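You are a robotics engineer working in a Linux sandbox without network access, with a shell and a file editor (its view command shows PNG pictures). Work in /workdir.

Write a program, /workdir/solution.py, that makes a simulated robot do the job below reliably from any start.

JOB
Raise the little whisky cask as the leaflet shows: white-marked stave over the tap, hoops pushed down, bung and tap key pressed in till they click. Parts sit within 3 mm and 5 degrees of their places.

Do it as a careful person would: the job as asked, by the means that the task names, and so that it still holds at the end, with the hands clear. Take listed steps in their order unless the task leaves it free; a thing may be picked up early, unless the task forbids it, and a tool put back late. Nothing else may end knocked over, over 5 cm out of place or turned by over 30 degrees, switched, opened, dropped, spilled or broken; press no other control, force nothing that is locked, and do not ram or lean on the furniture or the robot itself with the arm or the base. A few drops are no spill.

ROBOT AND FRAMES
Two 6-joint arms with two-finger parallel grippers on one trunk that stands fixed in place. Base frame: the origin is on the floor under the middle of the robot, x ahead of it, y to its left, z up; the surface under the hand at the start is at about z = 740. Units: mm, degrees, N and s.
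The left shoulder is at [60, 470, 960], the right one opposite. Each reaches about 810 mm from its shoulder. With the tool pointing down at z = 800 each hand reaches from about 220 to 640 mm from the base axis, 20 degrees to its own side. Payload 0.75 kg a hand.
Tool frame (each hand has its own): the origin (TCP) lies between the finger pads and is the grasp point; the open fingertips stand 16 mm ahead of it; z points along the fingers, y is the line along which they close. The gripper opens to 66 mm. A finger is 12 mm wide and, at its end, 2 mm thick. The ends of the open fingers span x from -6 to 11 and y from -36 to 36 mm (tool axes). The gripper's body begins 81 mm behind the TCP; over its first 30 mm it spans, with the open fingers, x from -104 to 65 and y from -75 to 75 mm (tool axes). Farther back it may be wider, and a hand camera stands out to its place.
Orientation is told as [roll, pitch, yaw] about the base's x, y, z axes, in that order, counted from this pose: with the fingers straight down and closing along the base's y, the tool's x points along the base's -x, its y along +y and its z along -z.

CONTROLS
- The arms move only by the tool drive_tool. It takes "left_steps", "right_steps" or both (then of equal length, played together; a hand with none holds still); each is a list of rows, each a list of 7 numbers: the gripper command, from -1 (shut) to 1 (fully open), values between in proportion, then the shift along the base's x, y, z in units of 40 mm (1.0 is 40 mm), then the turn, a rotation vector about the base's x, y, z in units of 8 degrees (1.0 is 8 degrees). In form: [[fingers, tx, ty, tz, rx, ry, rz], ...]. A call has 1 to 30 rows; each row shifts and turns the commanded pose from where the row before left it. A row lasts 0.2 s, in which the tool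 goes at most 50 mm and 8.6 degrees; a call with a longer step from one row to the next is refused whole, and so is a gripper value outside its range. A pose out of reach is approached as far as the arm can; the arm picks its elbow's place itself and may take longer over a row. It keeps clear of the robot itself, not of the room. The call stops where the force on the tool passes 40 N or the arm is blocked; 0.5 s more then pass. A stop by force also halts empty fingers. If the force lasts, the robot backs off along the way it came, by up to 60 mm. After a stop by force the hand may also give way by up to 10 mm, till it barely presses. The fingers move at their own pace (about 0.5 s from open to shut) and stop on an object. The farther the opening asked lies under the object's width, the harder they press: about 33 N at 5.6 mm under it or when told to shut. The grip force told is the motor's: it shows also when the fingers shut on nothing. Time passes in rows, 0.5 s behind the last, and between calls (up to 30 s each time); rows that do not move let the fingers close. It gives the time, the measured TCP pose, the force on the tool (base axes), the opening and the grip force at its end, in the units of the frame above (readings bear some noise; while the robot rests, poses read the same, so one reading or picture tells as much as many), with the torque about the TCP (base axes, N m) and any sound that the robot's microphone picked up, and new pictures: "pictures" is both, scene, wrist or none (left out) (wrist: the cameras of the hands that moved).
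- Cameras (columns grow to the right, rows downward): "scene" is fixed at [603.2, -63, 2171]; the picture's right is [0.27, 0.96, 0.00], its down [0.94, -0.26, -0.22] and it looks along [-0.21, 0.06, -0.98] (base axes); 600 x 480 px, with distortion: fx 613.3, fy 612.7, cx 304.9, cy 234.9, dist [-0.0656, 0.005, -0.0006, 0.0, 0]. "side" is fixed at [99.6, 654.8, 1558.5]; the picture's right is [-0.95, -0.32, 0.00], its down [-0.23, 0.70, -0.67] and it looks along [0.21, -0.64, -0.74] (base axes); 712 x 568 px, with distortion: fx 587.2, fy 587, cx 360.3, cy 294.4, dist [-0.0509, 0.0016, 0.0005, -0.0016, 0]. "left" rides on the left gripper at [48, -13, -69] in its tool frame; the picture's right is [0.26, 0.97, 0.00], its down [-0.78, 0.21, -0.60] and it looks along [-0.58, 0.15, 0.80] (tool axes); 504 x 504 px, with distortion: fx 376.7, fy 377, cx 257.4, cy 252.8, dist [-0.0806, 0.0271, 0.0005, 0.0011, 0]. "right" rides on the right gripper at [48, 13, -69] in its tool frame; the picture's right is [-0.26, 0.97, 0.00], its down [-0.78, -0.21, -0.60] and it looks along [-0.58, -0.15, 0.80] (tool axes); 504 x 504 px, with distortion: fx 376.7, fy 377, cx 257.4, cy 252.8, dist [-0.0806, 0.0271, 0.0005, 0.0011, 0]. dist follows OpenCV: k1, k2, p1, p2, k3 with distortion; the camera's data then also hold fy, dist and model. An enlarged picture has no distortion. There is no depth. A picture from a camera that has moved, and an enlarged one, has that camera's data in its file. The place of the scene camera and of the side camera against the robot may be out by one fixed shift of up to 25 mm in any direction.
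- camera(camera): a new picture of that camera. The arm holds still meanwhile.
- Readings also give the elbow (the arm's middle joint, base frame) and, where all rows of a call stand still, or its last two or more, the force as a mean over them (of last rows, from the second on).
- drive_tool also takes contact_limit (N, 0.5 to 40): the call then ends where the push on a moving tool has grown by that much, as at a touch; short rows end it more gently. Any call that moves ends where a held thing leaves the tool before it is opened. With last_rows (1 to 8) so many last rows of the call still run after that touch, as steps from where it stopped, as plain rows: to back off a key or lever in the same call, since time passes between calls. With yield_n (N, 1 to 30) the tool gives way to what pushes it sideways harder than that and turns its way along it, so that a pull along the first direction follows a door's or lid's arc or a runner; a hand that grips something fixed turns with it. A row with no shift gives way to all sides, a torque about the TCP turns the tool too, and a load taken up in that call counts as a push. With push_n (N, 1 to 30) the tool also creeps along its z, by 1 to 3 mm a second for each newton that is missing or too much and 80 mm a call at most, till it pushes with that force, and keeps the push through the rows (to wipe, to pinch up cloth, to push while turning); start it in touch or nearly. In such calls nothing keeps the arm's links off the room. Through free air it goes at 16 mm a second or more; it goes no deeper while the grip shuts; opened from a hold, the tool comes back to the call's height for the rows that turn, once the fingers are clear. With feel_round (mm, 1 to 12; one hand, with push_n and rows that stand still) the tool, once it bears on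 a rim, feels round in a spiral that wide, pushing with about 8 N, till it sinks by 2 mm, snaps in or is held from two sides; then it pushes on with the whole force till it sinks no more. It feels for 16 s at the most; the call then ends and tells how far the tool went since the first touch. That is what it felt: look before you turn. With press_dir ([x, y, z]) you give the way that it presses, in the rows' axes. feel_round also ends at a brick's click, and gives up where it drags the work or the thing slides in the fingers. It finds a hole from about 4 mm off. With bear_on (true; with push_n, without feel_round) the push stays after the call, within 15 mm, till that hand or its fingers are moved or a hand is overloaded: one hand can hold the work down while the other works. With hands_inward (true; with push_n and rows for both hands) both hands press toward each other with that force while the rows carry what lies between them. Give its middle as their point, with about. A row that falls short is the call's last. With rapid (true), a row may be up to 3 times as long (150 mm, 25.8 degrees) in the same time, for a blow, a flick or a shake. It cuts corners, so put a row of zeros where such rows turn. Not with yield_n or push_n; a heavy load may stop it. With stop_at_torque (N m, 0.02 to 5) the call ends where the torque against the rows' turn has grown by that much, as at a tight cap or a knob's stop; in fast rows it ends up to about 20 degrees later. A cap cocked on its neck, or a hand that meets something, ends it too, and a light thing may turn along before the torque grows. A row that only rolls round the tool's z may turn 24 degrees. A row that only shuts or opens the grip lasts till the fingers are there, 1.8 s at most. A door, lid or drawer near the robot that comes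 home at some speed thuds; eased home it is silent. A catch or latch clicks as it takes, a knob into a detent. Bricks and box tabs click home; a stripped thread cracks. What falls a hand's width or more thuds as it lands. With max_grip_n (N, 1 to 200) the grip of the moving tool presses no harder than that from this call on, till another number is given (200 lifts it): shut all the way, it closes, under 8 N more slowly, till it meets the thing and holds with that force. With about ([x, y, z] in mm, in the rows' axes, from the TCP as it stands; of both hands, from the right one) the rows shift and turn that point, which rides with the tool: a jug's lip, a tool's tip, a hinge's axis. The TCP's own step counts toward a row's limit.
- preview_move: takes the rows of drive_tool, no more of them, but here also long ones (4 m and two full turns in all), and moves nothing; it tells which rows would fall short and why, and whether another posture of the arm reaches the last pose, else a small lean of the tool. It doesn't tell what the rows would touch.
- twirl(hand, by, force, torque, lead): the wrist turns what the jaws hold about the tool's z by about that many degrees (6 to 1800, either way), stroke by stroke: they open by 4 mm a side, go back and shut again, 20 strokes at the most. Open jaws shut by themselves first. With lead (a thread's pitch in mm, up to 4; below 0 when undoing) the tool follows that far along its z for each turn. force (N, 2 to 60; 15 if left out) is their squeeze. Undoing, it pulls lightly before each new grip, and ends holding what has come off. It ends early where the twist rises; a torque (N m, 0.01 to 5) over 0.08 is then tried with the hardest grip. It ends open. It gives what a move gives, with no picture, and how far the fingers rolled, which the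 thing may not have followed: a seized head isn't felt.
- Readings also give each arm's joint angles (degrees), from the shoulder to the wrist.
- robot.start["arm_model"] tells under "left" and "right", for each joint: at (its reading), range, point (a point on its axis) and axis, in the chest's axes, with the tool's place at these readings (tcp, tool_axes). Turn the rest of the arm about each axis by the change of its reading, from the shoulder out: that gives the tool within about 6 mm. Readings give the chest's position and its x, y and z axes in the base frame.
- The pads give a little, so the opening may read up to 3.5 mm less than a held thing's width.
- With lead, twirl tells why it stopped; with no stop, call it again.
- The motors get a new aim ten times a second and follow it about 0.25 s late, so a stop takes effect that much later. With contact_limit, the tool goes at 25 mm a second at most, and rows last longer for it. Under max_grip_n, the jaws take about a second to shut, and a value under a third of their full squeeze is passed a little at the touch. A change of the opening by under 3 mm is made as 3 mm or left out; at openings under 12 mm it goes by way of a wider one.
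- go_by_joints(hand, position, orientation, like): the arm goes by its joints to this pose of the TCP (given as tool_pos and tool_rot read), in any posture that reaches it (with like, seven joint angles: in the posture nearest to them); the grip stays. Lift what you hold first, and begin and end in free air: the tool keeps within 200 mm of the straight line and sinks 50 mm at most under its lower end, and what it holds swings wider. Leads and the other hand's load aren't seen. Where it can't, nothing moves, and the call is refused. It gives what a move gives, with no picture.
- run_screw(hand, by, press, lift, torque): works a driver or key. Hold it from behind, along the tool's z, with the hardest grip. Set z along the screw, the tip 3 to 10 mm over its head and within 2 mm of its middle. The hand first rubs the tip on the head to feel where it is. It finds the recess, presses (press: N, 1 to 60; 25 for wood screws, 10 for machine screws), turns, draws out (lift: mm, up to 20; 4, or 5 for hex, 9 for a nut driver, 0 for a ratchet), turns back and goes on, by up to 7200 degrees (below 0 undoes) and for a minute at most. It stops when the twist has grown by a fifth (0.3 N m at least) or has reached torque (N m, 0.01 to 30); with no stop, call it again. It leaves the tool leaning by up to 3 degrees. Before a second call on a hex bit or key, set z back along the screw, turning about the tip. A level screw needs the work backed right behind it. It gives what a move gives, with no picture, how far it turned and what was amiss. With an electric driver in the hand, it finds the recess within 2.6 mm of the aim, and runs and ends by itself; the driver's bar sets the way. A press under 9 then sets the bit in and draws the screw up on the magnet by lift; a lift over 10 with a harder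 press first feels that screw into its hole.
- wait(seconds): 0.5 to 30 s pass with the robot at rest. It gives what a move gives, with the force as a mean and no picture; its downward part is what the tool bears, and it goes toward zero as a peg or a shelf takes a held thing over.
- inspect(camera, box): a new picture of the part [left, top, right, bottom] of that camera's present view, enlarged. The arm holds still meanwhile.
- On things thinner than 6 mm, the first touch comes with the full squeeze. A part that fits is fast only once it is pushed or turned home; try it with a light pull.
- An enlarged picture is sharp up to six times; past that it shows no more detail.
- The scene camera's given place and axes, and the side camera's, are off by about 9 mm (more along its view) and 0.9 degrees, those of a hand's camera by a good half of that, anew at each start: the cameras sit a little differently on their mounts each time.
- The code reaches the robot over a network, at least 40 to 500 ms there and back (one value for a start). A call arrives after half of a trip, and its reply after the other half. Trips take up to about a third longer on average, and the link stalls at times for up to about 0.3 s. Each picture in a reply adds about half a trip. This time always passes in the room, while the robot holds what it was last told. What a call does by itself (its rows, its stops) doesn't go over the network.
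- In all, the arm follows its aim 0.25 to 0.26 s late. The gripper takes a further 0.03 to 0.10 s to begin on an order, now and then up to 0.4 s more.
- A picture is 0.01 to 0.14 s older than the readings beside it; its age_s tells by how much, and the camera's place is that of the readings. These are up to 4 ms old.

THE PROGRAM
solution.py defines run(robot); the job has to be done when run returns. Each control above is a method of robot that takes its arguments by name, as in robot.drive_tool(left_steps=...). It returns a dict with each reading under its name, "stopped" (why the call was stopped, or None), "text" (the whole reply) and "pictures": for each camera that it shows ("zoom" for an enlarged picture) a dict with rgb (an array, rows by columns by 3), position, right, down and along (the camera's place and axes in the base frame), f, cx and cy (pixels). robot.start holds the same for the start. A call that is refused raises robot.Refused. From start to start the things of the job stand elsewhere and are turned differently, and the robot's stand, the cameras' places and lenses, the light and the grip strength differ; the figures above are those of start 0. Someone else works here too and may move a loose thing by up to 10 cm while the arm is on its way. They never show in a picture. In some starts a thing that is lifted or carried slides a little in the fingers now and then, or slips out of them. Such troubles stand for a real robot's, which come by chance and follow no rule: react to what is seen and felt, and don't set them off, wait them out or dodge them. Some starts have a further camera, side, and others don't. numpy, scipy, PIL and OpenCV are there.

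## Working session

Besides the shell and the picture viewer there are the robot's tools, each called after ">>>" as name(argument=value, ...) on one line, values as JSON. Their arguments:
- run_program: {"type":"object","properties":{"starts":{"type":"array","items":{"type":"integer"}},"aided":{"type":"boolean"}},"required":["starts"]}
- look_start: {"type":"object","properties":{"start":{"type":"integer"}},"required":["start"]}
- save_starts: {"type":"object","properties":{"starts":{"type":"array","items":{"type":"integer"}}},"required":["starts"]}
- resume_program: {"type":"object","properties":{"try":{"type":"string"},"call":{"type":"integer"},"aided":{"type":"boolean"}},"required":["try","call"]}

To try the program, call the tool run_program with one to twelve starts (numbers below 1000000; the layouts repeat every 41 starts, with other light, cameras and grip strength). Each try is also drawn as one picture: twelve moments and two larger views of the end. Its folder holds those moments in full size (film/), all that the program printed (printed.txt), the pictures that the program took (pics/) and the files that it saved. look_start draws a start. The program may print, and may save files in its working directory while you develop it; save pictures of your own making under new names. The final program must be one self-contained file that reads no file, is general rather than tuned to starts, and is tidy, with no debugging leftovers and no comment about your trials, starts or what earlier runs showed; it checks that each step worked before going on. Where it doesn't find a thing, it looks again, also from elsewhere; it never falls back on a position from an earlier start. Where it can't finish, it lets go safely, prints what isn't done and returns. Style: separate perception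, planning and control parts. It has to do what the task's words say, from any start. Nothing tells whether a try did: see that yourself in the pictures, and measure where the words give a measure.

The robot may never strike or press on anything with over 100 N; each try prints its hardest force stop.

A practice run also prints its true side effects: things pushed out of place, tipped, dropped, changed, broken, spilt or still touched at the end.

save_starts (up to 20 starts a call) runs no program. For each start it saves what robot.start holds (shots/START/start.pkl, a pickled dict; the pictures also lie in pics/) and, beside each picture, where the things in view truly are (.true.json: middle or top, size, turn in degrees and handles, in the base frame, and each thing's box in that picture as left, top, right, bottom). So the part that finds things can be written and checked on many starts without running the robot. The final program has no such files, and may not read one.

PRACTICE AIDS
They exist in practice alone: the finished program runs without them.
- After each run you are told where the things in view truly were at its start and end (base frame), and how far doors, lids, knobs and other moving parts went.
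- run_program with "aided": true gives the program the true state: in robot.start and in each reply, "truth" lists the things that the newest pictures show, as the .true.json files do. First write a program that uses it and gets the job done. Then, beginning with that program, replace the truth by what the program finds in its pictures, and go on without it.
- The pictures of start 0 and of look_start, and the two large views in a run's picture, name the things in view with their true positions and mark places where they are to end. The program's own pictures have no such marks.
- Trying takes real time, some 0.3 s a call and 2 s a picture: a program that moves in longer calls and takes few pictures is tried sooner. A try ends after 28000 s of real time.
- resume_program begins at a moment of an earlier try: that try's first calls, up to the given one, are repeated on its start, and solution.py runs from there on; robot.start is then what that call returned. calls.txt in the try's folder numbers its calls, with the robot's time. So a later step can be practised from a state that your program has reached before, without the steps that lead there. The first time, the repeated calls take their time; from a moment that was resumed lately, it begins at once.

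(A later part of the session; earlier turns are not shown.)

```bash
cd /workdir; cat src/10_geometry.py src/20_shapes.py
```

```text
"""Raise a small whisky cask: twelve staves, three hoops, lid, bung and tap key.

Parts of this file: geometry, the arms' kinematics, shapes of the things, perception,
planning, control, and the steps of the job.  Units are mm, degrees and N.
"""
import collections
import contextlib
import functools
import itertools

import cv2
import numpy as np
from scipy.sparse.csgraph import dijkstra
from scipy.spatial import ConvexHull
from scipy.spatial.distance import cdist
from scipy.spatial.transform import Rotation

cv2.setNumThreads(1)

# ======================================================================================
# Geometry
# ======================================================================================

EX, EY, EZ = np.eye(3)
RAD = np.pi / 180


def unit(v):
    v = np.asarray(v, float)
    return v / np.maximum(np.linalg.norm(v, axis=-1, keepdims=True), 1e-12)


def length(v):
    return float(np.linalg.norm(v))


def wrap(angle, period=360.0):
    return (angle + period / 2) % period - period / 2


def heading(azimuth):
    return np.array([np.cos(azimuth * RAD), np.sin(azimuth * RAD), 0.0])


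def azimuth_of(v):
    return float(np.degrees(np.arctan2(v[1], v[0])))


def angle_between(a, b):
    return float(np.degrees(np.arccos(np.clip(unit(a) @ unit(b), -1, 1))))


def grid(*ranges):
    return np.stack(np.meshgrid(*ranges, indexing="ij"), -1).reshape(-1, len(ranges)).astype(float)


def span(half, step):
    return np.arange(-(half // step), half // step + 1) * step


def turn(vector):
    """The rotation matrix of a rotation vector."""
    return Rotation.from_rotvec(np.array(vector, float), degrees=True).as_matrix()


def turn_vector(matrix):
    return Rotation.from_matrix(np.array(matrix)).as_rotvec(degrees=True)


def about(axis, angle):
    """The rotation about x, y or z (0, 1, 2); for many angles, many rotations."""
    angle = np.asarray(angle, float) * RAD
    i, j = (axis + 1) % 3, (axis + 2) % 3
    R = np.zeros(angle.shape + (3, 3))
    R[..., axis, axis] = 1
    R[..., i, i] = R[..., j, j] = np.cos(angle)
    R[..., j, i] = np.sin(angle)
    R[..., i, j] = -R[..., j, i]
    return R


about_x, about_y, about_z = (functools.partial(about, axis) for axis in range(3))


def rotated(R, v):
    return (R @ np.asarray(v, float)[..., None])[..., 0]


class Pose:
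    """A rigid placement, or an array of them; a @ b is b, given in a's frame, seen from outside."""
    __slots__ = ("R", "t")

    def __init__(self, R=None, t=(0, 0, 0)):
        self.R = np.eye(3) if R is None else np.asarray(R, float)
        self.t = np.asarray(t, float)

    @staticmethod
    def stack(poses):
        return Pose([pose.R for pose in poses], [pose.t for pose in poses])

    def __getitem__(self, index):
        return Pose(self.R[index], self.t[index])

    def __matmul__(self, other):
        return Pose(self.R @ other.R, rotated(self.R, other.t) + self.t)

    def __call__(self, points):
        points = np.asarray(points, float)
        return points @ self.R.swapaxes(-1, -2) + (self.t[..., None, :] if points.ndim > 1 else self.t)

    def inverse(self):
        back = self.R.swapaxes(-1, -2)
        return Pose(back, -rotated(back, self.t))

    def local(self, points):
        return (np.asarray(points, float) - self.t) @ self.R

    def shifted(self, shift):
        t = self.t + shift
        return Pose(np.broadcast_to(self.R, t.shape[:-1] + (3, 3)), t)

    def turned(self, vector, centre):
        R = turn(vector)
        return Pose(R @ self.R, rotated(R, self.t - centre) + centre)

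    def moved(self, step):
        """Shifted by step[:3] and turned about its own origin by step[3:]."""
        return Pose(turn(step[..., 3:]) @ self.R, self.t + step[..., :3])

    def step_to(self, other):
        return np.concatenate([other.t - self.t, turn_vector(other.R @ self.R.swapaxes(-1, -2))], -1)


def standing(x, y, z, yaw=0.0):
    return Pose(about_z(yaw), (x, y, z))


def axes_from(z, y):
    """Axes with the given z, and y as near to the given one as can be."""
    z = unit(z)
    x = unit(np.cross(y, z))
    return np.column_stack([x, np.cross(z, x), z])


# ======================================================================================
# Kinematics
# ======================================================================================

HANDS = ("left", "right")
FINGERS_DOWN = np.diag([-1.0, 1.0, -1.0])
UPPER_ARM = np.array([59.55, 0.0, 300.0])
FOREARM = 300.0
WRIST_TO_TCP = 199.7
JOINT_LOW = np.array([-130, -80, 23, -150, 8, -172.0])
JOINT_HIGH = np.array([130, 68, 165, 150, 122, 172.0])


def pose_from_reading(position, angles):
    return Pose(Rotation.from_euler("xyz", angles, degrees=True).as_matrix() @ FINGERS_DOWN, position)


def angles_of(pose):
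    return Rotation.from_matrix(pose.R @ FINGERS_DOWN).as_euler("xyz", degrees=True)


class Chain:
    """One arm's links.  Joints count alike on both arms: the left one's readings are mirrored."""

    def __init__(self, hand, start):
        self.shoulder = np.array(start["arm_model"][hand]["point"][1]) + np.round(start["chest position"])
        self.signs = np.array([-1, 1, 1, -1, 1, -1.0]) if hand == "left" else np.ones(6)

    def joints_of(self, reading):
        return np.delete(np.array(reading, float), 2) * self.signs

    def links(self, q):
        """The tool's pose, and a point and the axis of each joint."""
        waist = about_z(q[..., 0])
        fore = waist @ about_y(q[..., 1] + q[..., 2])
        rolled = fore @ about_z(q[..., 3])
        tool = rolled @ about_y(q[..., 4]) @ about_z(q[..., 5])
        elbow = self.shoulder + waist @ about_y(q[..., 1]) @ UPPER_ARM
        wrist = elbow + fore[..., 2] * FOREARM
        shoulder = self.shoulder + 0 * elbow
        points = np.stack([shoulder, shoulder, elbow, wrist, wrist, wrist], -2)
        axes = np.stack([waist[..., 2], waist[..., 1], waist[..., 1], fore[..., 2], rolled[..., 1], tool[..., 2]], -2)
        return Pose(tool, wrist + tool[..., 2] * WRIST_TO_TCP), points, axes

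    def tool(self, q):
        return self.links(q)[0]

    def jacobian(self, q, point=None):
        """The step (mm, degrees) of the tool, or of a point riding on it, for one degree of each joint."""
        tool, points, axes = self.links(q)
        levers = (tool.t if point is None else point)[..., None, :] - points
        return np.concatenate([np.cross(axes, levers) * RAD, axes], -1).swapaxes(-1, -2)

    def solve(self, pose):
        """The joints for a pose (elbow up, wrist bent forward); not numbers where it is too far."""
        wrist = pose.t - pose.R[..., 2] * WRIST_TO_TCP - self.shoulder
        upper, bend = length(UPPER_ARM), np.arctan2(UPPER_ARM[0], UPPER_ARM[2])
        cosine = ((wrist ** 2).sum(-1) - upper ** 2 - FOREARM ** 2) / (2 * upper * FOREARM)
        elbow = np.arccos(np.where(np.abs(cosine) <= 1, cosine, np.nan))
        lean = np.arctan2(np.hypot(wrist[..., 0], wrist[..., 1]), wrist[..., 2])
        lean = lean - np.arctan2(FOREARM * np.sin(elbow), upper + FOREARM * cosine) - bend
        waist = np.arctan2(wrist[..., 1], wrist[..., 0])
        M = (about_z(waist / RAD) @ about_y((lean + elbow + bend) / RAD)).swapaxes(-1, -2) @ pose.R
        return np.stack([waist, lean, elbow + bend, np.arctan2(M[..., 1, 2], M[..., 0, 2]),
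                         np.arccos(np.clip(M[..., 2, 2], -1, 1)), np.arctan2(M[..., 2, 1], -M[..., 2, 0])], -1) / RAD
# ======================================================================================
# Shapes of the things, each in its own frame
# ======================================================================================

TABLE = 740.0


def line(a, b, count):
    """Points along a straight edge, each with its direction."""
    a, b = np.asarray(a, float), np.asarray(b, float)
    along = (np.arange(count) + 0.5) / count
    return np.c_[a + (b - a) * along[:, None], np.tile(unit(b - a), (count, 1))]


def outline(corners, spacing):
    pairs = zip(corners, np.roll(corners, -1, axis=0))
    return np.vstack([line(a, b, max(1, round(length(b - a) / spacing))) for a, b in pairs])


def circle(radius, z, count, x=0.0, y=0.0):
    a = (np.arange(count) + 0.5) / count * 2 * np.pi
    return np.c_[x + radius * np.cos(a), y + radius * np.sin(a), z + 0 * a, -np.sin(a), np.cos(a), 0 * a]


def flanks(radius, low, high, eye, count, x=0.0):
    """The two sides of an upright cylinder as the eye sees them."""
    toward = eye - (x, 0, 0)
    half = np.degrees(np.arccos(min(radius / max(length(toward[:2]), 1e-6), 1)))
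    feet = [radius * heading(azimuth_of(toward) + s * half) + (x, 0, 0) for s in (-1, 1)]
    return np.vstack([line(foot + low * EZ, foot + high * EZ, count) for foot in feet])


def box_corners(x0, x1, y0, y1, z):
    return np.array([[x0, y0, z], [x1, y0, z], [x1, y1, z], [x0, y1, z]], float)


class Solid:
    """A convex body, kept as its corners and its faces' planes."""

    def __init__(self, corners, planes=None):
        self.corners = np.asarray(corners, float)
        if planes is None:
            planes = np.unique(np.round(ConvexHull(self.corners).equations, 4), axis=0)
        self.planes = planes
        self.low, self.high = self.corners.min(0), self.corners.max(0)
        self.centre = (self.low + self.high) / 2
        self.radius = np.linalg.norm(self.corners - self.centre, axis=1).max()

    def placed(self, pose):
        normals = self.planes[:, :3] @ pose.R.T
        return Solid(pose(self.corners), np.c_[normals, self.planes[:, 3] - normals @ pose.t])

    def gap(self, points):
        """How far points lie outside (never too much), below 0 inside."""
        return (points @ self.planes[:, :3].T + self.planes[:, 3]).max(-1)

    def hides(self, points, eye, grown=-0.25):
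        result = np.zeros(len(points), bool)
        passing = np.linalg.norm(np.cross(unit(points - eye), self.centre - eye), axis=1) < self.radius + 3
        if passing.any():
            start = points[passing] @ self.planes[:, :3].T + self.planes[:, 3] - grown
            rate = (self.planes[:, :3] @ eye + self.planes[:, 3] - grown) - start
            with np.errstate(all="ignore"):
                cross = -start / rate
            enter = np.where(rate < 0, cross, 0).max(1)
            leave = np.where(rate >= 0, cross, 1).min(1)
            result[passing] = np.maximum(enter, 0) < np.minimum(leave, 1)
        return result


def block(x0, x1, y0, y1, z0, z1):
    return Solid(list(itertools.product((x0, x1), (y0, y1), (z0, z1))))


def drum(radius, low, high, x=0.0, sides=20):
    return Solid(np.vstack([circle(radius, z, sides, x)[:, :3] for z in (low, high)]))


def ring_solids(section, pieces):
    piece = Solid([r * heading(a) + z * EZ for a in np.linspace(0, 360 / pieces, 3) for r, z in section])
    return [piece.placed(Pose(about_z(360 / pieces * k))) for k in range(pieces)]


class Shape:
    """Edges to look for, solids that hide edges and stand in the way, and points on the skin.

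    A loose thing also has its rests: the poses in which it lies on the table, each with a
    sketch of the edges that show from anywhere above.  It looks the same after a turn by period.
    Its marks are the points that have to be in the right place when it is put somewhere.
    """
    fixed_edges = np.zeros((0, 6))
    solids, rests, period, marks = (), (), 360, np.zeros((1, 3))

    def edges(self, eye):
        return self.fixed_edges


class BaseShape(Shape):
    """The stand with its groove, the twelve-sided liner and the tap.  The tap points along +x."""
    FLOOR, RIM, TOP, NECK = 62.2, 71.9, 168.4, 188.1
    FOOT_APOTHEM, TOP_APOTHEM = 57.0, 47.8
    TAP_X, TAP_TOP, TAP_BOTTOM, TAP_RADIUS, PIPE = 89.2, 92.1, 70.1, 10.3, 78.4

    def __init__(self):
        corners = np.array([heading(15 + 30 * k) for k in range(12)]) / np.cos(15 * RAD)
        top = corners * self.TOP_APOTHEM + self.TOP * EZ
        foot = corners * self.FOOT_APOTHEM + self.FLOOR * EZ
        self.fixed_edges = np.vstack(
            [outline(top, 4), outline(foot, 10)] + [line(a, b, 7) for a, b in zip(top, foot)]
            + [circle(11.8, self.NECK, 20), circle(9.0, self.NECK, 16), circle(11.8, self.TOP, 12),
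               circle(77.1, self.RIM, 90), circle(68.7, self.RIM, 72), circle(77.1, 46.6, 40),
               circle(self.TAP_RADIUS, self.TAP_TOP, 24, self.TAP_X), circle(6.3, self.TAP_TOP, 14, self.TAP_X)])
        self.solids = [Solid(np.vstack([top, foot])), drum(11.8, self.TOP, self.NECK), drum(77.1, 0, self.FLOOR, sides=32),
                       drum(self.TAP_RADIUS, self.TAP_BOTTOM, self.TAP_TOP, self.TAP_X), drum(5, 50, self.TAP_BOTTOM, self.TAP_X, 8)]
        self.solids += ring_solids(list(itertools.product((69.3, 77.1), (self.FLOOR, self.RIM))), 12)

    def edges(self, eye):
        across = unit(np.cross(EX, eye - self.PIPE * EZ)) * 4.5
        pipe = [line((57, 0, self.PIPE) + s * across, (77, 0, self.PIPE) + s * across, 5) for s in (-1, 1)]
        return np.vstack([self.fixed_edges, flanks(11.8, self.TOP, self.NECK, eye, 4), *pipe,
                          flanks(self.TAP_RADIUS, self.TAP_BOTTOM, self.TAP_TOP, eye, 4, self.TAP_X)])


class StaveShape(Shape):
    """The origin is in the middle of the foot; z runs to the narrow top, the rounded side faces -y."""
    LENGTH, THICKNESS = 140.0, 9.0

    def __init__(self):
        def section(outer, inner, z):
            return np.array([[-inner, 4.5, z], [inner, 4.5, z], [outer, -2.4, z], [outer / 2, -4.0, z],
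                             [0, -4.5, z], [-outer / 2, -4.0, z], [-outer, -2.4, z]])
        top, foot = section(13.75, 11.6, self.LENGTH), section(16.6, 14.9, 0.0)
        sides = [line(top[k], foot[k], 12) for k in (0, 1, 2, 6)]
        self.fixed_edges = np.vstack([outline(top, 3.5), outline(foot, 5), *sides])
        self.solids = [Solid(np.vstack([top, foot]))]
        self.skin = np.vstack([top, foot, *[side[:, :3] for side in sides]])
        self.marks = np.outer((0, self.LENGTH), EZ)
        sketch = outline(np.array([top[2], foot[2], foot[6], top[6]]), 7)
        self.rests = [(Pose(about_x(roll), (0, 0, 4.5)), sketch) for roll in (-90, 90)]


class RackShape(Shape):
    """The board with two rows of six slots.  The origin is under the first slot."""
    TOP, SLOT_FLOOR = 21.7, 5.0
    SLOTS = [(64.0 * row, 37.0 * place) for place in range(6) for row in range(2)]

    def __init__(self):
        top = box_corners(-27.9, 92.0, -17.4, 202.7, self.TOP)
        foot = top * (1, 1, 0)
        slots = [outline(box_corners(x - 17.9, x + 17.9, y - 5.6, y + 5.6, self.TOP), 8) for x, y in self.SLOTS]
        self.fixed_edges = np.vstack([outline(top, 5), outline(foot, 12), *slots])
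        self.solids = [Solid(np.vstack([top, foot]))]

    def slot(self, index):
        return standing(*self.SLOTS[index], self.SLOT_FLOOR)


class HolderShape(Shape):
    """The block with a hole for the bung and one for the key."""
    TOP, BUNG_X, KEY_X = 17.2, -28.0, 28.0

    def __init__(self):
        top = box_corners(-51.8, 51.8, -20.9, 20.9, self.TOP)
        self.fixed_edges = np.vstack([outline(top, 6), circle(9.9, self.TOP, 10, self.BUNG_X), circle(5.8, self.TOP, 6, self.KEY_X)])
        self.solids = [Solid(np.vstack([top, top * (1, 1, 0)]))]


class HoopShape(Shape):
    """A slightly tapered band; the origin is in the middle of its wide, lower edge."""
    HEIGHT, WALL, period = 14.0, 1.7, 15

    def __init__(self, radius):
        self.radius, self.top_radius = radius, radius - 1.2
        section = [(r + side * self.WALL / 2, z) for r, z in ((self.top_radius, self.HEIGHT), (radius, 0)) for side in (-1, 1)]
        self.fixed_edges = np.vstack([circle(r, z, 60) for r, z in section])
        self.solids = ring_solids([(r + 0.4 * (r < radius - z / 12), z) for r, z in section], 24)
        self.skin, self.marks = self.fixed_edges[::3, :3], circle(radius, 0, 4)[:, :3]
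        self.rests = [(Pose(), np.vstack([circle(self.top_radius, self.HEIGHT, 36), circle(radius, 0, 24)]))]


class LidShape(Shape):
    """A disc on a spigot, with a brass collar round the bung's hole."""
    RADIUS, UNDERSIDE, FACE, COLLAR, TOP, period = 55.8, 8.4, 18.2, 15.8, 34.0, 15

    def __init__(self):
        above = np.vstack([circle(self.RADIUS, self.FACE, 60), circle(self.COLLAR, self.TOP, 24), circle(9.3, self.TOP, 16)])
        self.fixed_edges = np.vstack([above, circle(self.RADIUS, self.UNDERSIDE, 30), circle(self.COLLAR, self.FACE, 24)])
        self.solids = [drum(43, 0, self.UNDERSIDE), drum(self.RADIUS, self.UNDERSIDE, self.FACE, sides=36), drum(self.COLLAR, self.FACE, self.TOP)]
        self.skin = np.vstack([solid.corners[::2] for solid in self.solids[:2]])
        self.rests = [(Pose(), above[::2])]

    def edges(self, eye):
        return np.vstack([self.fixed_edges, flanks(self.COLLAR, self.FACE, self.TOP, eye, 4)])


class BungShape(Shape):
    """A cork shank under a dark, bevelled head; the origin is at the shank's tip."""
    SHANK, BEVEL, TOP, RADIUS, period = 15.2, 28.0, 31.0, 14.0, 15

    def __init__(self):
        head = np.vstack([circle(self.RADIUS, self.SHANK, 28), circle(self.RADIUS, self.BEVEL, 28), circle(11, self.TOP, 24)])
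        self.fixed_edges = np.vstack([head, circle(9, 2.5, 14)])
        self.solids = [Solid(head[::2, :3]), drum(9, 2.5, self.SHANK)]
        self.skin = np.vstack([head[::4, :3], circle(8, 0, 8)[:, :3]])
        profile = np.array([(side * r, 0, z) for side in (-1, 1) for r, z in ((9, 1), (9, 15), (14, 15), (14, 30))[::side]], float)
        self.rests = [(Pose(), head[28::2]), (Pose(about_x(90), (0, 0, self.RADIUS)), outline(profile, 4))]

    def edges(self, eye):
        return np.vstack([self.fixed_edges, flanks(self.RADIUS, self.SHANK, self.BEVEL, eye, 5), flanks(9, 2.5, self.SHANK, eye, 5)])


class KeyShape(Shape):
    """Shank, flange and paddle, along z from the shank's tip; the paddle's width lies along x."""
    SHANK, FLANGE, TOP, WIDTH, THICKNESS, ROUNDING, period = 18.0, 23.0, 39.5, 37.2, 6.6, 2.0, 180

    def __init__(self):
        self.middle = (self.FLANGE + self.TOP) / 2 * EZ
        self.half = np.array([self.WIDTH, self.THICKNESS, self.TOP - self.FLANGE]) / 2
        self.fixed_edges = np.vstack([circle(4.0, 0, 14), circle(7.3, self.SHANK, 20), circle(7.3, self.FLANGE, 14)])
        paddle = self.middle + (self.half - 0.5) * np.array(list(itertools.product((-1, 1), repeat=3)))
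        self.solids = [drum(4.9, 1, self.SHANK, sides=12), drum(7.3, self.SHANK, self.FLANGE, sides=14), Solid(paddle)]
        self.skin = np.vstack([paddle, circle(5, 0, 6)[:, :3], circle(7.3, 20, 6)[:, :3]])
        steps = ((5, 0), (5, self.FLANGE - 3), (9, self.FLANGE), (self.half[0], self.FLANGE), (self.half[0], self.TOP))
        sketch = outline(np.array([(side * r, 0, z) for side in (-1, 1) for r, z in steps[::side]]), 4)
        self.rests = [(Pose(about_x(103), (0, 0, 12.5)), sketch)]

    def edges(self, eye):
        """Of the paddle's rounded edges, only those on its outline show."""
        edges = [self.fixed_edges, flanks(4.9, 1.5, self.SHANK, eye, 7), flanks(7.3, self.SHANK, self.FLANGE, eye, 2)]
        for axis, signs in itertools.product(range(3), itertools.product((-1, 1), repeat=2)):
            along, corner = np.eye(3)[axis] * (self.half - self.ROUNDING), np.insert(signs, axis, 0)
            middle = self.middle + corner * (self.half - self.ROUNDING)
            out = unit(np.cross(along, eye - middle))
            out *= np.sign(out @ corner)
            if (out * corner >= 0).all():
                edges.append(line(middle - along, middle + along, round(length(along) / 1.3)) + np.r_[self.ROUNDING * out, 0, 0, 0])
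        return np.vstack(edges)


FINGERTIP = np.array([3.2, 0.0, 16.3])
PAD = np.array([2.8, 0.0, 11.0])


def finger_point(x, outward, z, side, width):
    return np.array([x, side * (width / 2 + outward), z])


def finger_edges(width):
    """The outline of the fingers that their own camera sees, in the tool's frame."""
    edges = []
    for side in (-1, 1):
        near, far = finger_point(8.0, 0, 16.4, side, width), finger_point(-1.7, -0.1, 16.1, side, width)
        edges += [line(near, far, 10)[1:-1], line(far, finger_point(-18.9, 4.7, -31, side, width), 24)[1:],
                  line(near + (0, side * 2, 0), finger_point(17.6, 22.3, -31, side, width), 24)[1:24 if width > 45 else 12]]
    return np.vstack(edges)


def finger_solids(width):
    """Each finger's blade and its root."""
    blade = [(8, 0, 16.4), (-1.7, 0, 16.4), (8, 2, 16.4), (-1.7, 2, 16.4),
             (17.6, 4.7, -31), (-18.9, 4.7, -31), (17.6, 22.3, -31), (-18.9, 22.3, -31)]
    root = blade[4:] + [(x, d, -81) for x in (-36, 28) for d in (6, 42)]
    return [Solid([finger_point(*p, side, width) for p in part]) for side in (-1, 1) for part in (blade, root)]


@functools.cache
def hand_solids(width):
    return finger_solids(width) + [block(-32, 32, -78, 78, -120, -78), block(-106, 0, -25, 25, -140, -88),
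                                   block(30, 72, -28, 28, -95, -55), drum(38, -215, -115, sides=10)]


@functools.cache
def hand_balls(width):
    """Balls (x, y, z, radius) in the tool's frame that stand for fingers, rail, cameras and motor."""
    balls = [(x, y, -98, 22) for x in (-12, 12) for y in range(-56, 57, 28)]
    balls += [(-82, 0, -112, 34), (-45, 0, -125, 24), (53, -9, -75, 20), (53, 9, -75, 20), (0, 0, -135, 36), (0, 0, -170, 36)]
    for side in (-1, 1):
        for back in (0, 0.07, 0.15, 0.23, 0.32, 0.42, 0.53, 0.66, 0.82, 1):
            xs, outwards = (8 + 9.6 * back, 3.2 - 3.8 * back, -1.7 - 17.2 * back), (4.7 * back, 2 + 20.3 * back)
            balls += [(*finger_point(x, d, 16.4 - 47.4 * back, side, width), 0) for x in xs for d in outwards]
        balls += [(*finger_point(x, d, z, side, width), 16) for x, d, z in ((-8, 18, -46), (10, 18, -46), (-14, 24, -68), (12, 24, -68))]
    return np.array(balls, float)


BASE, RACK, HOLDER = BaseShape(), RackShape(), HolderShape()
STAVE, LID, BUNG, KEY = StaveShape(), LidShape(), BungShape(), KeyShape()
HOOPS = [HoopShape(radius) for radius in (64.0, 60.45, 57.05)]
```

```bash
cd /workdir; cat src/25_world.py src/30_pictures.py
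```

```text
# ======================================================================================
# What is known of the bench and the arms
# ======================================================================================
# The bench's frame has its origin on the table under the cask's axis; the tap points along -x.

BASE_POSE = standing(0, 0, 0, 180)
RACK_POSE = standing(11.0, 135.9, 0)
HOLDER_POSE = standing(-15.6, -305.6, 0)
FIXTURES = [(BASE, BASE_POSE), (RACK, RACK_POSE), (HOLDER, HOLDER_POSE)]
FIXTURE_SOLIDS = [solid.placed(pose) for shape, pose in FIXTURES for solid in shape.solids]
LOOSE_LAYER = block(-900, 900, -900, 900, -200, 42)
KEEP_OUT = [block(-160, 700, 395, 1200, 0, 150), block(120, 700, -500, -315, 365, 560), block(420, 900, -900, 1200, 0, 900)]
PLATE = block(-500, 117, -700, 700, -400, -125)
LEAFLET_WIDTH = 425.0
LIMB = drum(45, -30, 330, sides=8)
LEAN = 5.0
CASK_TOP = 201.5


def stave_seat(place, lift=0.0, out=0.0, lean=LEAN):
    """A stave's pose at one of the twelve places, counted from the tap; lift goes along the liner."""
    inner_edge = Pose(about_x(-lean), (0, -BASE.FOOT_APOTHEM - out + lift * np.tan(LEAN * RAD), BASE.FLOOR + lift))
    return standing(0, 0, 0, 270 + 30 * place) @ inner_edge @ Pose(t=(0, -STAVE.THICKNESS / 2, 0))


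def leaflet_solid(width):
    return Solid([(x, y, z) for y in (-width / 2, width / 2) for x, z in ((-6, 0), (100, 330), (300, 330), (300, 0))])


def alike(shape, pose):
    """The poses that look the same as this one."""
    return [pose @ Pose(about_z(angle)) for angle in range(0, 360, shape.period)]


def table_grid(spacing):
    return grid(np.arange(-200, 265, spacing), np.arange(-372, 405, spacing), [0])


def cask_radius(z):
    return 66.03 - (z - BASE.FLOOR) * np.tan(LEAN * RAD)


def groove_place(pose):
    """The place at which a stave with this pose stands, or None if it is not at the groove."""
    if length(pose.t[:2]) < 80 and pose.t[2] > 50 and pose.R[2, 2] > 0.9:
        return round((azimuth_of(pose.t) - 180) / 30) % 12
    return None


class Thing:
    """A loose part and the pose in which it is to end.  Its pose is None while nobody knows where it is."""

    def __init__(self, name, shape, home=None, pose=None):
        self.name, self.shape, self.home, self.pose = name, shape, home, pose
        self.sure, self.clicked = pose is not None, False

    @property
    def centre(self):
        return self.pose(self.shape.skin.mean(0))

    @property
    def on_table(self):
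        return self.centre[2] < 45

    def has_arrived(self):
        """Whether it is at its home, but for being pushed the last of the way."""
        offset = self.home.local(self.pose.t)
        if self.shape is STAVE:
            return groove_place(self.pose) is not None and abs(offset[0]) < 3.5 and length(offset[1:]) < 5
        if self.shape in HOOPS:
            return length(offset[:2]) < 12 and not self.on_table and self.pose(self.shape.marks)[:, 2].max() < CASK_TOP - 2
        return length(offset[:2]) < 4 and abs(offset[2]) < (3 if self.shape is LID else 14) and self.pose.R[2, 2] > 0.98

    def solids(self):
        return [] if self.pose is None else [solid.placed(self.pose) for solid in self.shape.solids]


class Arm:
    """One arm: its readings, what it holds, and the calibration that turns readings into true poses."""

    def __init__(self, hand, start):
        self.hand, self.chain = hand, Chain(hand, start)
        self.offsets, self.mount, self.stand = np.zeros(6), Pose(), standing(-400, 0, -TABLE)
        self.held, self.grip = None, None
        self.read(start)

    def read(self, reply):
        told = self.chain.joints_of(reply[self.hand + "_joint angles"])
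        pose = pose_from_reading(reply[self.hand + "_tool_pos"], reply[self.hand + "_tool_rot"])
        J, weights = self.chain.jacobian(told), np.array([0.1, 0.1, 0.1, 1, 1, 1])
        self.q = told + np.linalg.solve(J.T * weights @ J + np.eye(6), J.T * weights @ self.chain.tool(told).step_to(pose))
        self.width = reply[self.hand + "_gripper_width"]
        if self.held:
            self.held.pose = self.tool @ self.grip.inverse()

    @property
    def tool(self):
        return self.tool_at(self.q)

    def tool_at(self, q):
        return self.stand @ self.chain.tool(q + self.offsets)

    def jacobian(self, point=(0, 0, 0)):
        """The step over the bench of a point of the tool's frame, for one degree of each joint."""
        return np.kron(np.eye(2), self.stand.R) @ self.chain.jacobian(self.q + self.offsets, self.stand.local(self.tool(point)))

    def joints_for(self, tool, spare=0.0):
        """The readings that go with a tool pose; not numbers unless all joints have that much to spare."""
        q = self.chain.solve(self.stand.inverse() @ tool) - self.offsets
        usable = ((q > JOINT_LOW + spare) & (q < JOINT_HIGH - spare)).all(-1, keepdims=True)
        return np.where(usable, q, np.nan)

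    def balls(self, q, width, load=()):
        """Centres and radii of balls that stand for the arm, the hand and points that it carries."""
        tool, joints, _ = self.chain.links(q + self.offsets)
        hand = np.vstack([hand_balls(round(width)), np.c_[np.reshape(load, (-1, 3)), np.zeros(len(load))]])
        share = np.linspace(0, 1, 7)[:, None]
        limbs = [joints[..., [a], :] * (1 - share) + joints[..., [a + 1], :] * share for a in (1, 2)]
        centres = np.concatenate([tool(hand[:, :3])] + limbs, -2)
        return self.stand(centres), np.r_[hand[:, 3], np.full(14, 42.0)]

    def solids(self):
        """The hand and the limbs, as far as they hide things."""
        joints = self.stand(self.chain.links(self.q + self.offsets)[1])
        limbs = [LIMB.placed(Pose(axes_from(joints[a + 1] - joints[a], (0.1, 1, 0.2)), joints[a])) for a in (1, 2)]
        return limbs + [solid.placed(self.tool) for solid in hand_solids(round(self.width))]


class World:
    """The arms and the parts.  A grip is the tool's pose in the frame of the thing it holds."""

    def __init__(self, start):
        self.arms = [Arm(hand, start) for hand in HANDS]
        self.staves = [Thing("stave", STAVE, pose=RACK_POSE @ RACK.slot(index)) for index in range(12)]
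        self.hoops = [Thing(size + " hoop", shape, standing(0, 0, z))
                      for size, shape, z in zip(("large", "medium", "small"), HOOPS, (95.0, 135.7, 174.5))]
        self.lid = Thing("lid", LID, standing(0, 0, CASK_TOP - LID.UNDERSIDE))
        self.bung = Thing("bung", BUNG, self.lid.home.shifted((LID.TOP - BUNG.SHANK) * EZ))
        self.key = Thing("tap key", KEY, standing(-BASE.TAP_X, 0, BASE.TAP_TOP - KEY.SHANK, 90))
        self.loose = self.hoops + [self.lid, self.bung, self.key]
        self.things = self.staves + self.loose
        self.leaflet = leaflet_solid(720).placed(standing(215, 0, 0))

    def other(self, arm):
        return self.arms[1 - self.arms.index(arm)]

    def shoulders(self):
        return np.array([arm.stand(arm.chain.shoulder) for arm in self.arms])

    def solids(self, without=()):
        left, right = self.shoulders()
        plate = PLATE.placed(Pose(axes_from(EZ, left - right), (left + right) / 2))
        parts = [solid for thing in self.things if thing not in without for solid in thing.solids()]
        return FIXTURE_SOLIDS + [plate, self.leaflet] + parts


# ======================================================================================
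# Perception: pictures, and the fitting of shapes to their edges
# ======================================================================================

class Shot:
    """A picture with its lens, the camera's pose as far as it is known, and the solids that block its view."""

    def __init__(self, picture):
        self.rgb = picture["rgb"]
        self.focal = np.array([picture["f"], picture.get("fy", picture["f"])])
        self.centre = np.array([picture["cx"], picture["cy"]])
        self.distortion = np.array(picture.get("dist", np.zeros(5)), float)
        u, _, vt = np.linalg.svd(np.column_stack([picture["right"], picture["down"], picture["along"]]))
        self.pose = Pose(u @ vt, picture["position"])
        self.size = np.array(self.rgb.shape[1::-1])
        self.tone = cv2.GaussianBlur(np.sqrt(self.rgb.astype(np.float32) + 6) * 16, (0, 0), 0.8)
        self.free = np.ones(self.rgb.shape[:2], np.uint8)
        self.blockers, self._grain = [], {}

    def image_of(self, local):
        xy = local[..., :2] / np.maximum(local[..., 2:], 1.0)
        x, y = xy[..., 0], xy[..., 1]
        r2 = np.minimum(x * x + y * y, 2.0)
        k1, k2, p1, p2 = self.distortion[:4]
        k = 1 + k1 * r2 + k2 * r2 * r2
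        bent = np.stack([x * k + 2 * p1 * x * y + p2 * (r2 + 2 * x * x), y * k + p1 * (r2 + 2 * y * y) + 2 * p2 * x * y], -1)
        return bent * self.focal + self.centre

    def project(self, points):
        return self.image_of(self.pose.local(points))

    def rays(self, pixels):
        lens = np.array([[self.focal[0], 0, self.centre[0]], [0, self.focal[1], self.centre[1]], [0, 0, 1]])
        flat = cv2.undistortPoints(np.array(pixels, float).reshape(-1, 1, 2), lens, self.distortion)[:, 0]
        return unit(np.c_[flat, np.ones(len(flat))]) @ self.pose.R.T

    def on_level(self, pixels, z):
        rays = self.rays(pixels)
        return self.pose.t + rays * ((z - self.pose.t[2]) / np.minimum(rays[:, 2], -1e-3))[:, None]

    def shows(self, points):
        """Which points lie in the picture and not behind the camera's own fingers."""
        local = self.pose.local(points)
        pixels = self.image_of(local)
        inside = (pixels > 3).all(-1) & (pixels < self.size - 4).all(-1) & (local[..., 2] > 20)
        whole = np.clip(pixels, 0, self.size - 1).astype(int)
        return inside & (self.free[whole[..., 1], whole[..., 0]] > 0)

    def silhouette(self, clouds, margin=0):
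        """Which pixels the hulls of these clouds of points cover."""
        mask = np.zeros_like(self.free)
        for points in clouds:
            points = points[self.pose.local(points)[:, 2] > 5]
            if len(points) > 2:
                corners = np.round(np.clip(self.project(points), -3000, 3000) * 8).astype(np.int32)
                cv2.fillConvexPoly(mask, cv2.convexHull(corners), 1, shift=3)
        return cv2.dilate(mask, cv2.getStructuringElement(cv2.MORPH_ELLIPSE, (2 * margin + 1,) * 2)) > 0

    def cover(self, points, margin):
        """Leave out of all searches what the hull of these points covers."""
        self.free[self.silhouette([points], margin)] = 0

    def hue(self):
        colour = cv2.GaussianBlur(self.rgb.astype(np.float32), (0, 0), 1.0) + 4
        return colour / colour.sum(2, keepdims=True)

    def off_cloth(self):
        """Which pixels have another hue than the table's cloth."""
        spots = table_grid(12)
        spots = spots[self.shows(spots)]
        spots = spots[unhidden(spots, self.pose.t, FIXTURE_SOLIDS + self.blockers)]
        cloth = np.median(self.sample(self.hue, self.project(spots)), axis=0) if len(spots) else 0
        return (np.linalg.norm(self.hue - cloth, axis=2) > 0.06).astype(np.uint8) * self.free

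    def edge_normals(self, edges):
        pixels = self.project(edges[:, :3])
        along = unit(self.project(edges[:, :3] + 0.2 * edges[:, 3:]) - pixels)
        return pixels, np.c_[-along[:, 1], along[:, 0]]

    def grain(self, blur):
        """Per pixel, the direction of the edge there as a doubled angle; near 0 where there is none."""
        if blur not in self._grain:
            gx, gy = cv2.Sobel(self.tone, cv2.CV_32F, 1, 0) / 8, cv2.Sobel(self.tone, cv2.CV_32F, 0, 1) / 8
            xx, yy, xy = (gx * gx).sum(2), (gy * gy).sum(2), (gx * gy).sum(2)
            sharp = np.dstack([xx - yy, 2 * xy]) * (self.free / (xx + yy + 9))[..., None]
            self._grain[blur] = cv2.GaussianBlur(sharp, (0, 0), blur)
        return self._grain[blur]

    def sample(self, image, pixels):
        pixels = np.asarray(pixels, np.float32)
        flat = pixels.reshape(-1, pixels.shape[-2], 2)
        values = cv2.remap(image, flat, None, cv2.INTER_LINEAR, borderMode=cv2.BORDER_REPLICATE)
        return values.reshape(pixels.shape[:-1] + image.shape[2:])

    def find_edges(self, pixels, normals, reach, faintest=1.5):
        """For each pixel, how far along its normal the likeliest edge lies, and whether there is one."""
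        steps = np.arange(-reach - 2, reach + 3)
        across = pixels[:, None] + normals[:, None] * steps[None, :, None]
        along = np.c_[-normals[:, 1], normals[:, 0]][:, None]
        profile = sum(self.sample(self.tone, across + k * along) for k in (-2, -1, 0, 1, 2)) / 5
        slope = np.linalg.norm(profile[:, 2:] - profile[:, :-2], axis=2) / 2
        middle, steps = slope[:, 1:-1], steps[2:-2]
        peak = (middle >= slope[:, 2:]) & (middle > slope[:, :-2]) & (middle > faintest)
        merit = peak * np.sqrt(np.minimum(middle, 25)) * np.exp(-0.5 * (steps / (0.6 * reach)) ** 2)
        best, rows = merit.argmax(1), np.arange(len(pixels))
        a, b, c = (slope[rows, best + k] for k in range(3))
        return steps[best] + 0.5 * (a - c) / np.minimum(a - 2 * b + c, -1e-6), merit[rows, best] > 0


def doubled(normals):
    return np.stack([normals[..., 0] ** 2 - normals[..., 1] ** 2, 2 * normals[..., 0] * normals[..., 1]], -1)


def moved_edges(pose, edges):
    return np.c_[pose(edges[:, :3]), edges[:, 3:] @ pose.R.T]


def unhidden(points, eye, solids, grown=-0.25):
    keep = np.ones(len(points), bool)
    for solid in solids:
        keep[keep] = ~solid.hides(points[keep], eye, grown)
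    return keep


def seen_edges(shot, things, others=(), clipped=True):
    """The edges of (shape, pose) pairs that the shot should show; other solids may hide them."""
    eye = shot.pose.t
    edges = np.vstack([moved_edges(pose, shape.edges(pose.local(eye))) for shape, pose in things])
    if clipped:
        edges = edges[shot.shows(edges[:, :3])]
    edges = edges[np.abs((unit(edges[:, :3] - eye) * edges[:, 3:]).sum(1)) < 0.995]
    edges = edges[unhidden(edges[:, :3], eye, [s.placed(pose) for shape, pose in things for s in shape.solids])]
    return edges[unhidden(edges[:, :3], eye, [*others, *shot.blockers], 0.8)]


class Fit:
    """The outcome of fitting edges: a step along the allowed motions, and how well it is known."""

    def __init__(self, step, information, support, count):
        self.step, self.information, self.support, self.count = step, information, support, count


def edge_equations(shot, edges, centre, move, reach):
    """Per edge found near where the moved edges show: its pixels for each motion, and its offset."""
    R = turn(move[3:])
    arms = (edges[:, :3] - centre) @ R.T
    moved = np.c_[arms + centre + move[:3], edges[:, 3:] @ R.T]
    pixels, normals = shot.edge_normals(moved)
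    offset, found = shot.find_edges(pixels, normals, reach)
    per_mm = np.stack([((shot.project(moved[:, :3] + 0.01 * e) - pixels) * normals).sum(1) * 100 for e in np.eye(3)], 1)
    return np.c_[per_mm, np.cross(arms, per_mm) * RAD, offset][found & shot.shows(moved[:, :3])]


def fit_edges(views, centre, spread, reaches=(6, 4, 3, 2), motions=np.eye(6), start=None):
    """Move edges rigidly (shift, turn about centre) onto the edges in (shot, edges) views.

    The move is a mix of the rows of motions, each expected within its spread.
    """
    views = [(shot, edges) for shot, edges in views if len(edges) >= 6]
    count = sum(len(edges) for _, edges in views)
    prior = np.diag(1 / np.asarray(spread, float) ** 2)
    step = np.zeros(len(motions)) if start is None else np.array(start, float)
    information, support = 0 * prior, 0.0
    for reach in reaches if views else ():
        equations = np.vstack([edge_equations(shot, edges, centre, step @ motions, reach) for shot, edges in views])
        J, offset, change = equations[:, :6] @ motions.T, equations[:, 6], np.zeros(len(step))
        for scale in (reach, reach / 2, reach / 3, reach / 4, reach / 4):
            weight = 1 / (1 + ((offset - J @ change) / scale) ** 2) ** 2 / max(1.0, np.sqrt(len(offset)) / 4)
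            information = J.T @ (J * weight[:, None])
            change = np.linalg.solve(information + prior, J.T @ (weight * offset) - prior @ step)
        step = step + change
        support = float((np.abs(offset - J @ change) < 1.0).sum()) / count
    return Fit(step, information, support, count)


def edge_scores(shot, edges, poses, blur):
    """For many poses of these edges: how well they lie along the picture's, and how many are in view."""
    scores, counts = [], []
    for first in range(0, len(poses.t), 2000):
        seen = shot.pose.inverse() @ poses[first:first + 2000]
        local = seen(edges[:, :3]).astype(np.float32)
        ways = (edges[:, 3:] @ seen.R.swapaxes(-1, -2)).astype(np.float32)
        along = unit(ways[..., :2] * local[..., 2:] - local[..., :2] * ways[..., 2:])
        pixels = shot.image_of(local)
        inside = (pixels > 2).all(-1) & (pixels < shot.size - 3).all(-1) & (shot.sample(shot.free, pixels) > 0)
        scores.append(-((shot.sample(shot.grain(blur), pixels) * doubled(along)).sum(-1) * inside).sum(-1))
        counts.append(inside.sum(-1))
    return np.concatenate(scores), np.concatenate(counts)


def peaks(scores, features, apart, count):
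    """The indices of the best scores whose features lie well apart."""
    scores, best = scores.copy(), []
    for _ in range(count):
        best.append(int(scores.argmax()))
        scores[np.linalg.norm(features - features[best[-1]], axis=1) < apart] = -1e9
    return best


def best_shifts(shot, edges, reach, blur, count, variants=((0, 1.0),)):
    """Slide the edges' image over the picture, also turned and scaled: the best (score, pixels)."""
    pixels, normals = shot.edge_normals(edges)
    middle, pad = pixels.mean(0), 3 * reach
    grain = cv2.copyMakeBorder(shot.grain(blur), pad, pad, pad, pad, cv2.BORDER_CONSTANT)
    planes = [np.ascontiguousarray(grain[..., k]) for k in (0, 1)]
    results = []
    for angle, scale in variants:
        R = about_z(angle)[:2, :2]
        varied = (pixels - middle) @ R.T * scale + middle
        score = np.zeros((2 * reach + 1, 2 * reach + 1), np.float32)
        for (x, y), weights in zip(np.round(varied).astype(int) + pad, doubled(normals @ R.T).tolist()):
            if reach <= x < grain.shape[1] - reach and reach <= y < grain.shape[0] - reach:
                for plane, weight in zip(planes, weights):
                    score += weight * plane[y - reach:y + reach + 1, x - reach:x + reach + 1]
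        for _ in range(count):
            y, x = np.unravel_index(score.argmax(), score.shape)
            results.append((float(score[y, x]) / len(edges), varied + (x - reach, y - reach)))
            score[max(y - 5, 0):y + 6, max(x - 5, 0):x + 6] = -1e9
    return sorted(results, key=lambda result: -result[0])[:count]


def step_to_pixels(shot, points, pixels, centre, spread, motions=np.eye(6)):
    """The mix of motions that brings the points' image to these pixels."""
    def image(step):
        move = step @ motions
        return shot.project((points - centre) @ turn(move[3:]).T + centre + move[:3]).ravel()
    step, prior = np.zeros(len(motions)), np.diag(1 / np.asarray(spread, float) ** 2)
    for _ in range(3):
        now = image(step)
        J = np.stack([(image(step + 0.01 * e) - now) * 100 for e in np.eye(len(step))], 1)
        weight = 1 / len(points)
        step = step + np.linalg.solve(weight * J.T @ J + prior, weight * J.T @ (pixels.ravel() - now) - prior @ step)
    return step


def locate_camera(shot, things, others, spread, search):
    """Correct the shot's pose by things whose places are known; search is the doubt in pixels."""
    before, starts = shot.pose, [np.zeros(6)]
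    if search > 5:
        edges = seen_edges(shot, things, others, clipped=False)
        pixels = shot.project(edges[:, :3])
        edges = edges[(pixels > -search).all(1) & (pixels < shot.size + search).all(1)]
        if len(edges) < 20:
            return Fit(np.zeros(6), np.zeros((6, 6)), 0.0, 0)
        edges = edges[::max(1, len(edges) // 220)]
        variants = list(itertools.product((-5, -2.5, 0, 2.5, 5), (0.96, 1, 1.04))) if search > 25 else [(0, 1.0)]
        shifts = best_shifts(shot, edges, search, 2.0 if search > 25 else 1.3, 4 if search > 25 else 1, variants)
        starts += [step_to_pixels(shot, edges[:, :3], moved, before.t, spread) for _, moved in shifts]
    fits = []
    for step in starts:
        for reaches in ((7, 5, 4) if search > 25 else (5, 4), (3, 2, 2)):
            shot.pose = camera_after(before, step)
            edges = seen_edges(shot, things, others)
            shot.pose = before
            fit = fit_edges([(shot, edges)], before.t, spread, reaches, start=step)
            step = fit.step
        fits.append(fit)
    best = max(fits, key=lambda fit: fit.support * np.sqrt(fit.count) - 0.1 * length(fit.step / spread) ** 2)
    shot.pose = camera_after(before, best.step)
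    return best


def camera_after(camera, step):
    """The camera's pose if the things seem moved by this step about the camera's place."""
    R = turn(step[3:]).T
    return Pose(R @ camera.R, camera.t - R @ step[:3])


def cover_fingers(shot, tool, width):
    for side, blade in zip((-1, 1), finger_solids(width)[::2]):
        root = [finger_point(x, d, z, side, width) for x, z in ((-30, -50), (22, -38), (25, -52)) for d in (6, 30)]
        shot.cover(tool(blade.corners), 3)
        shot.cover(tool(np.vstack([blade.corners[4:], root])), 4)


def find_mount(shot, tool, width):
    """The camera's pose in the tool's frame, from the outline of the fingers; and the fit."""
    told = shot.pose
    shot.pose = nominal = tool.inverse() @ told
    edges = finger_edges(width)
    shifts = np.array(list(itertools.product(np.arange(-16, 16.1), np.arange(-14, 14.1), np.arange(-14, 14.1, 2))))
    pixels = shot.project(edges[None, ::2, :3] + shifts[:, None])
    inside = (pixels > 0).all(2) & (pixels < shot.size - 1).all(2)
    grain = shot.sample(shot.grain(2.0), pixels)
    score = ((grain * doubled(shot.edge_normals(edges[::2])[1])).sum(2) * inside).sum(1)
    fit = fit_edges([(shot, edges)], nominal.t, (7, 7, 7, 0.5, 0.5, 0.5), (8, 6, 4, 3, 2, 2), start=np.r_[shifts[score.argmax()], 0, 0, 0])
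    shot.pose = told
    return camera_after(nominal, fit.step), fit
```

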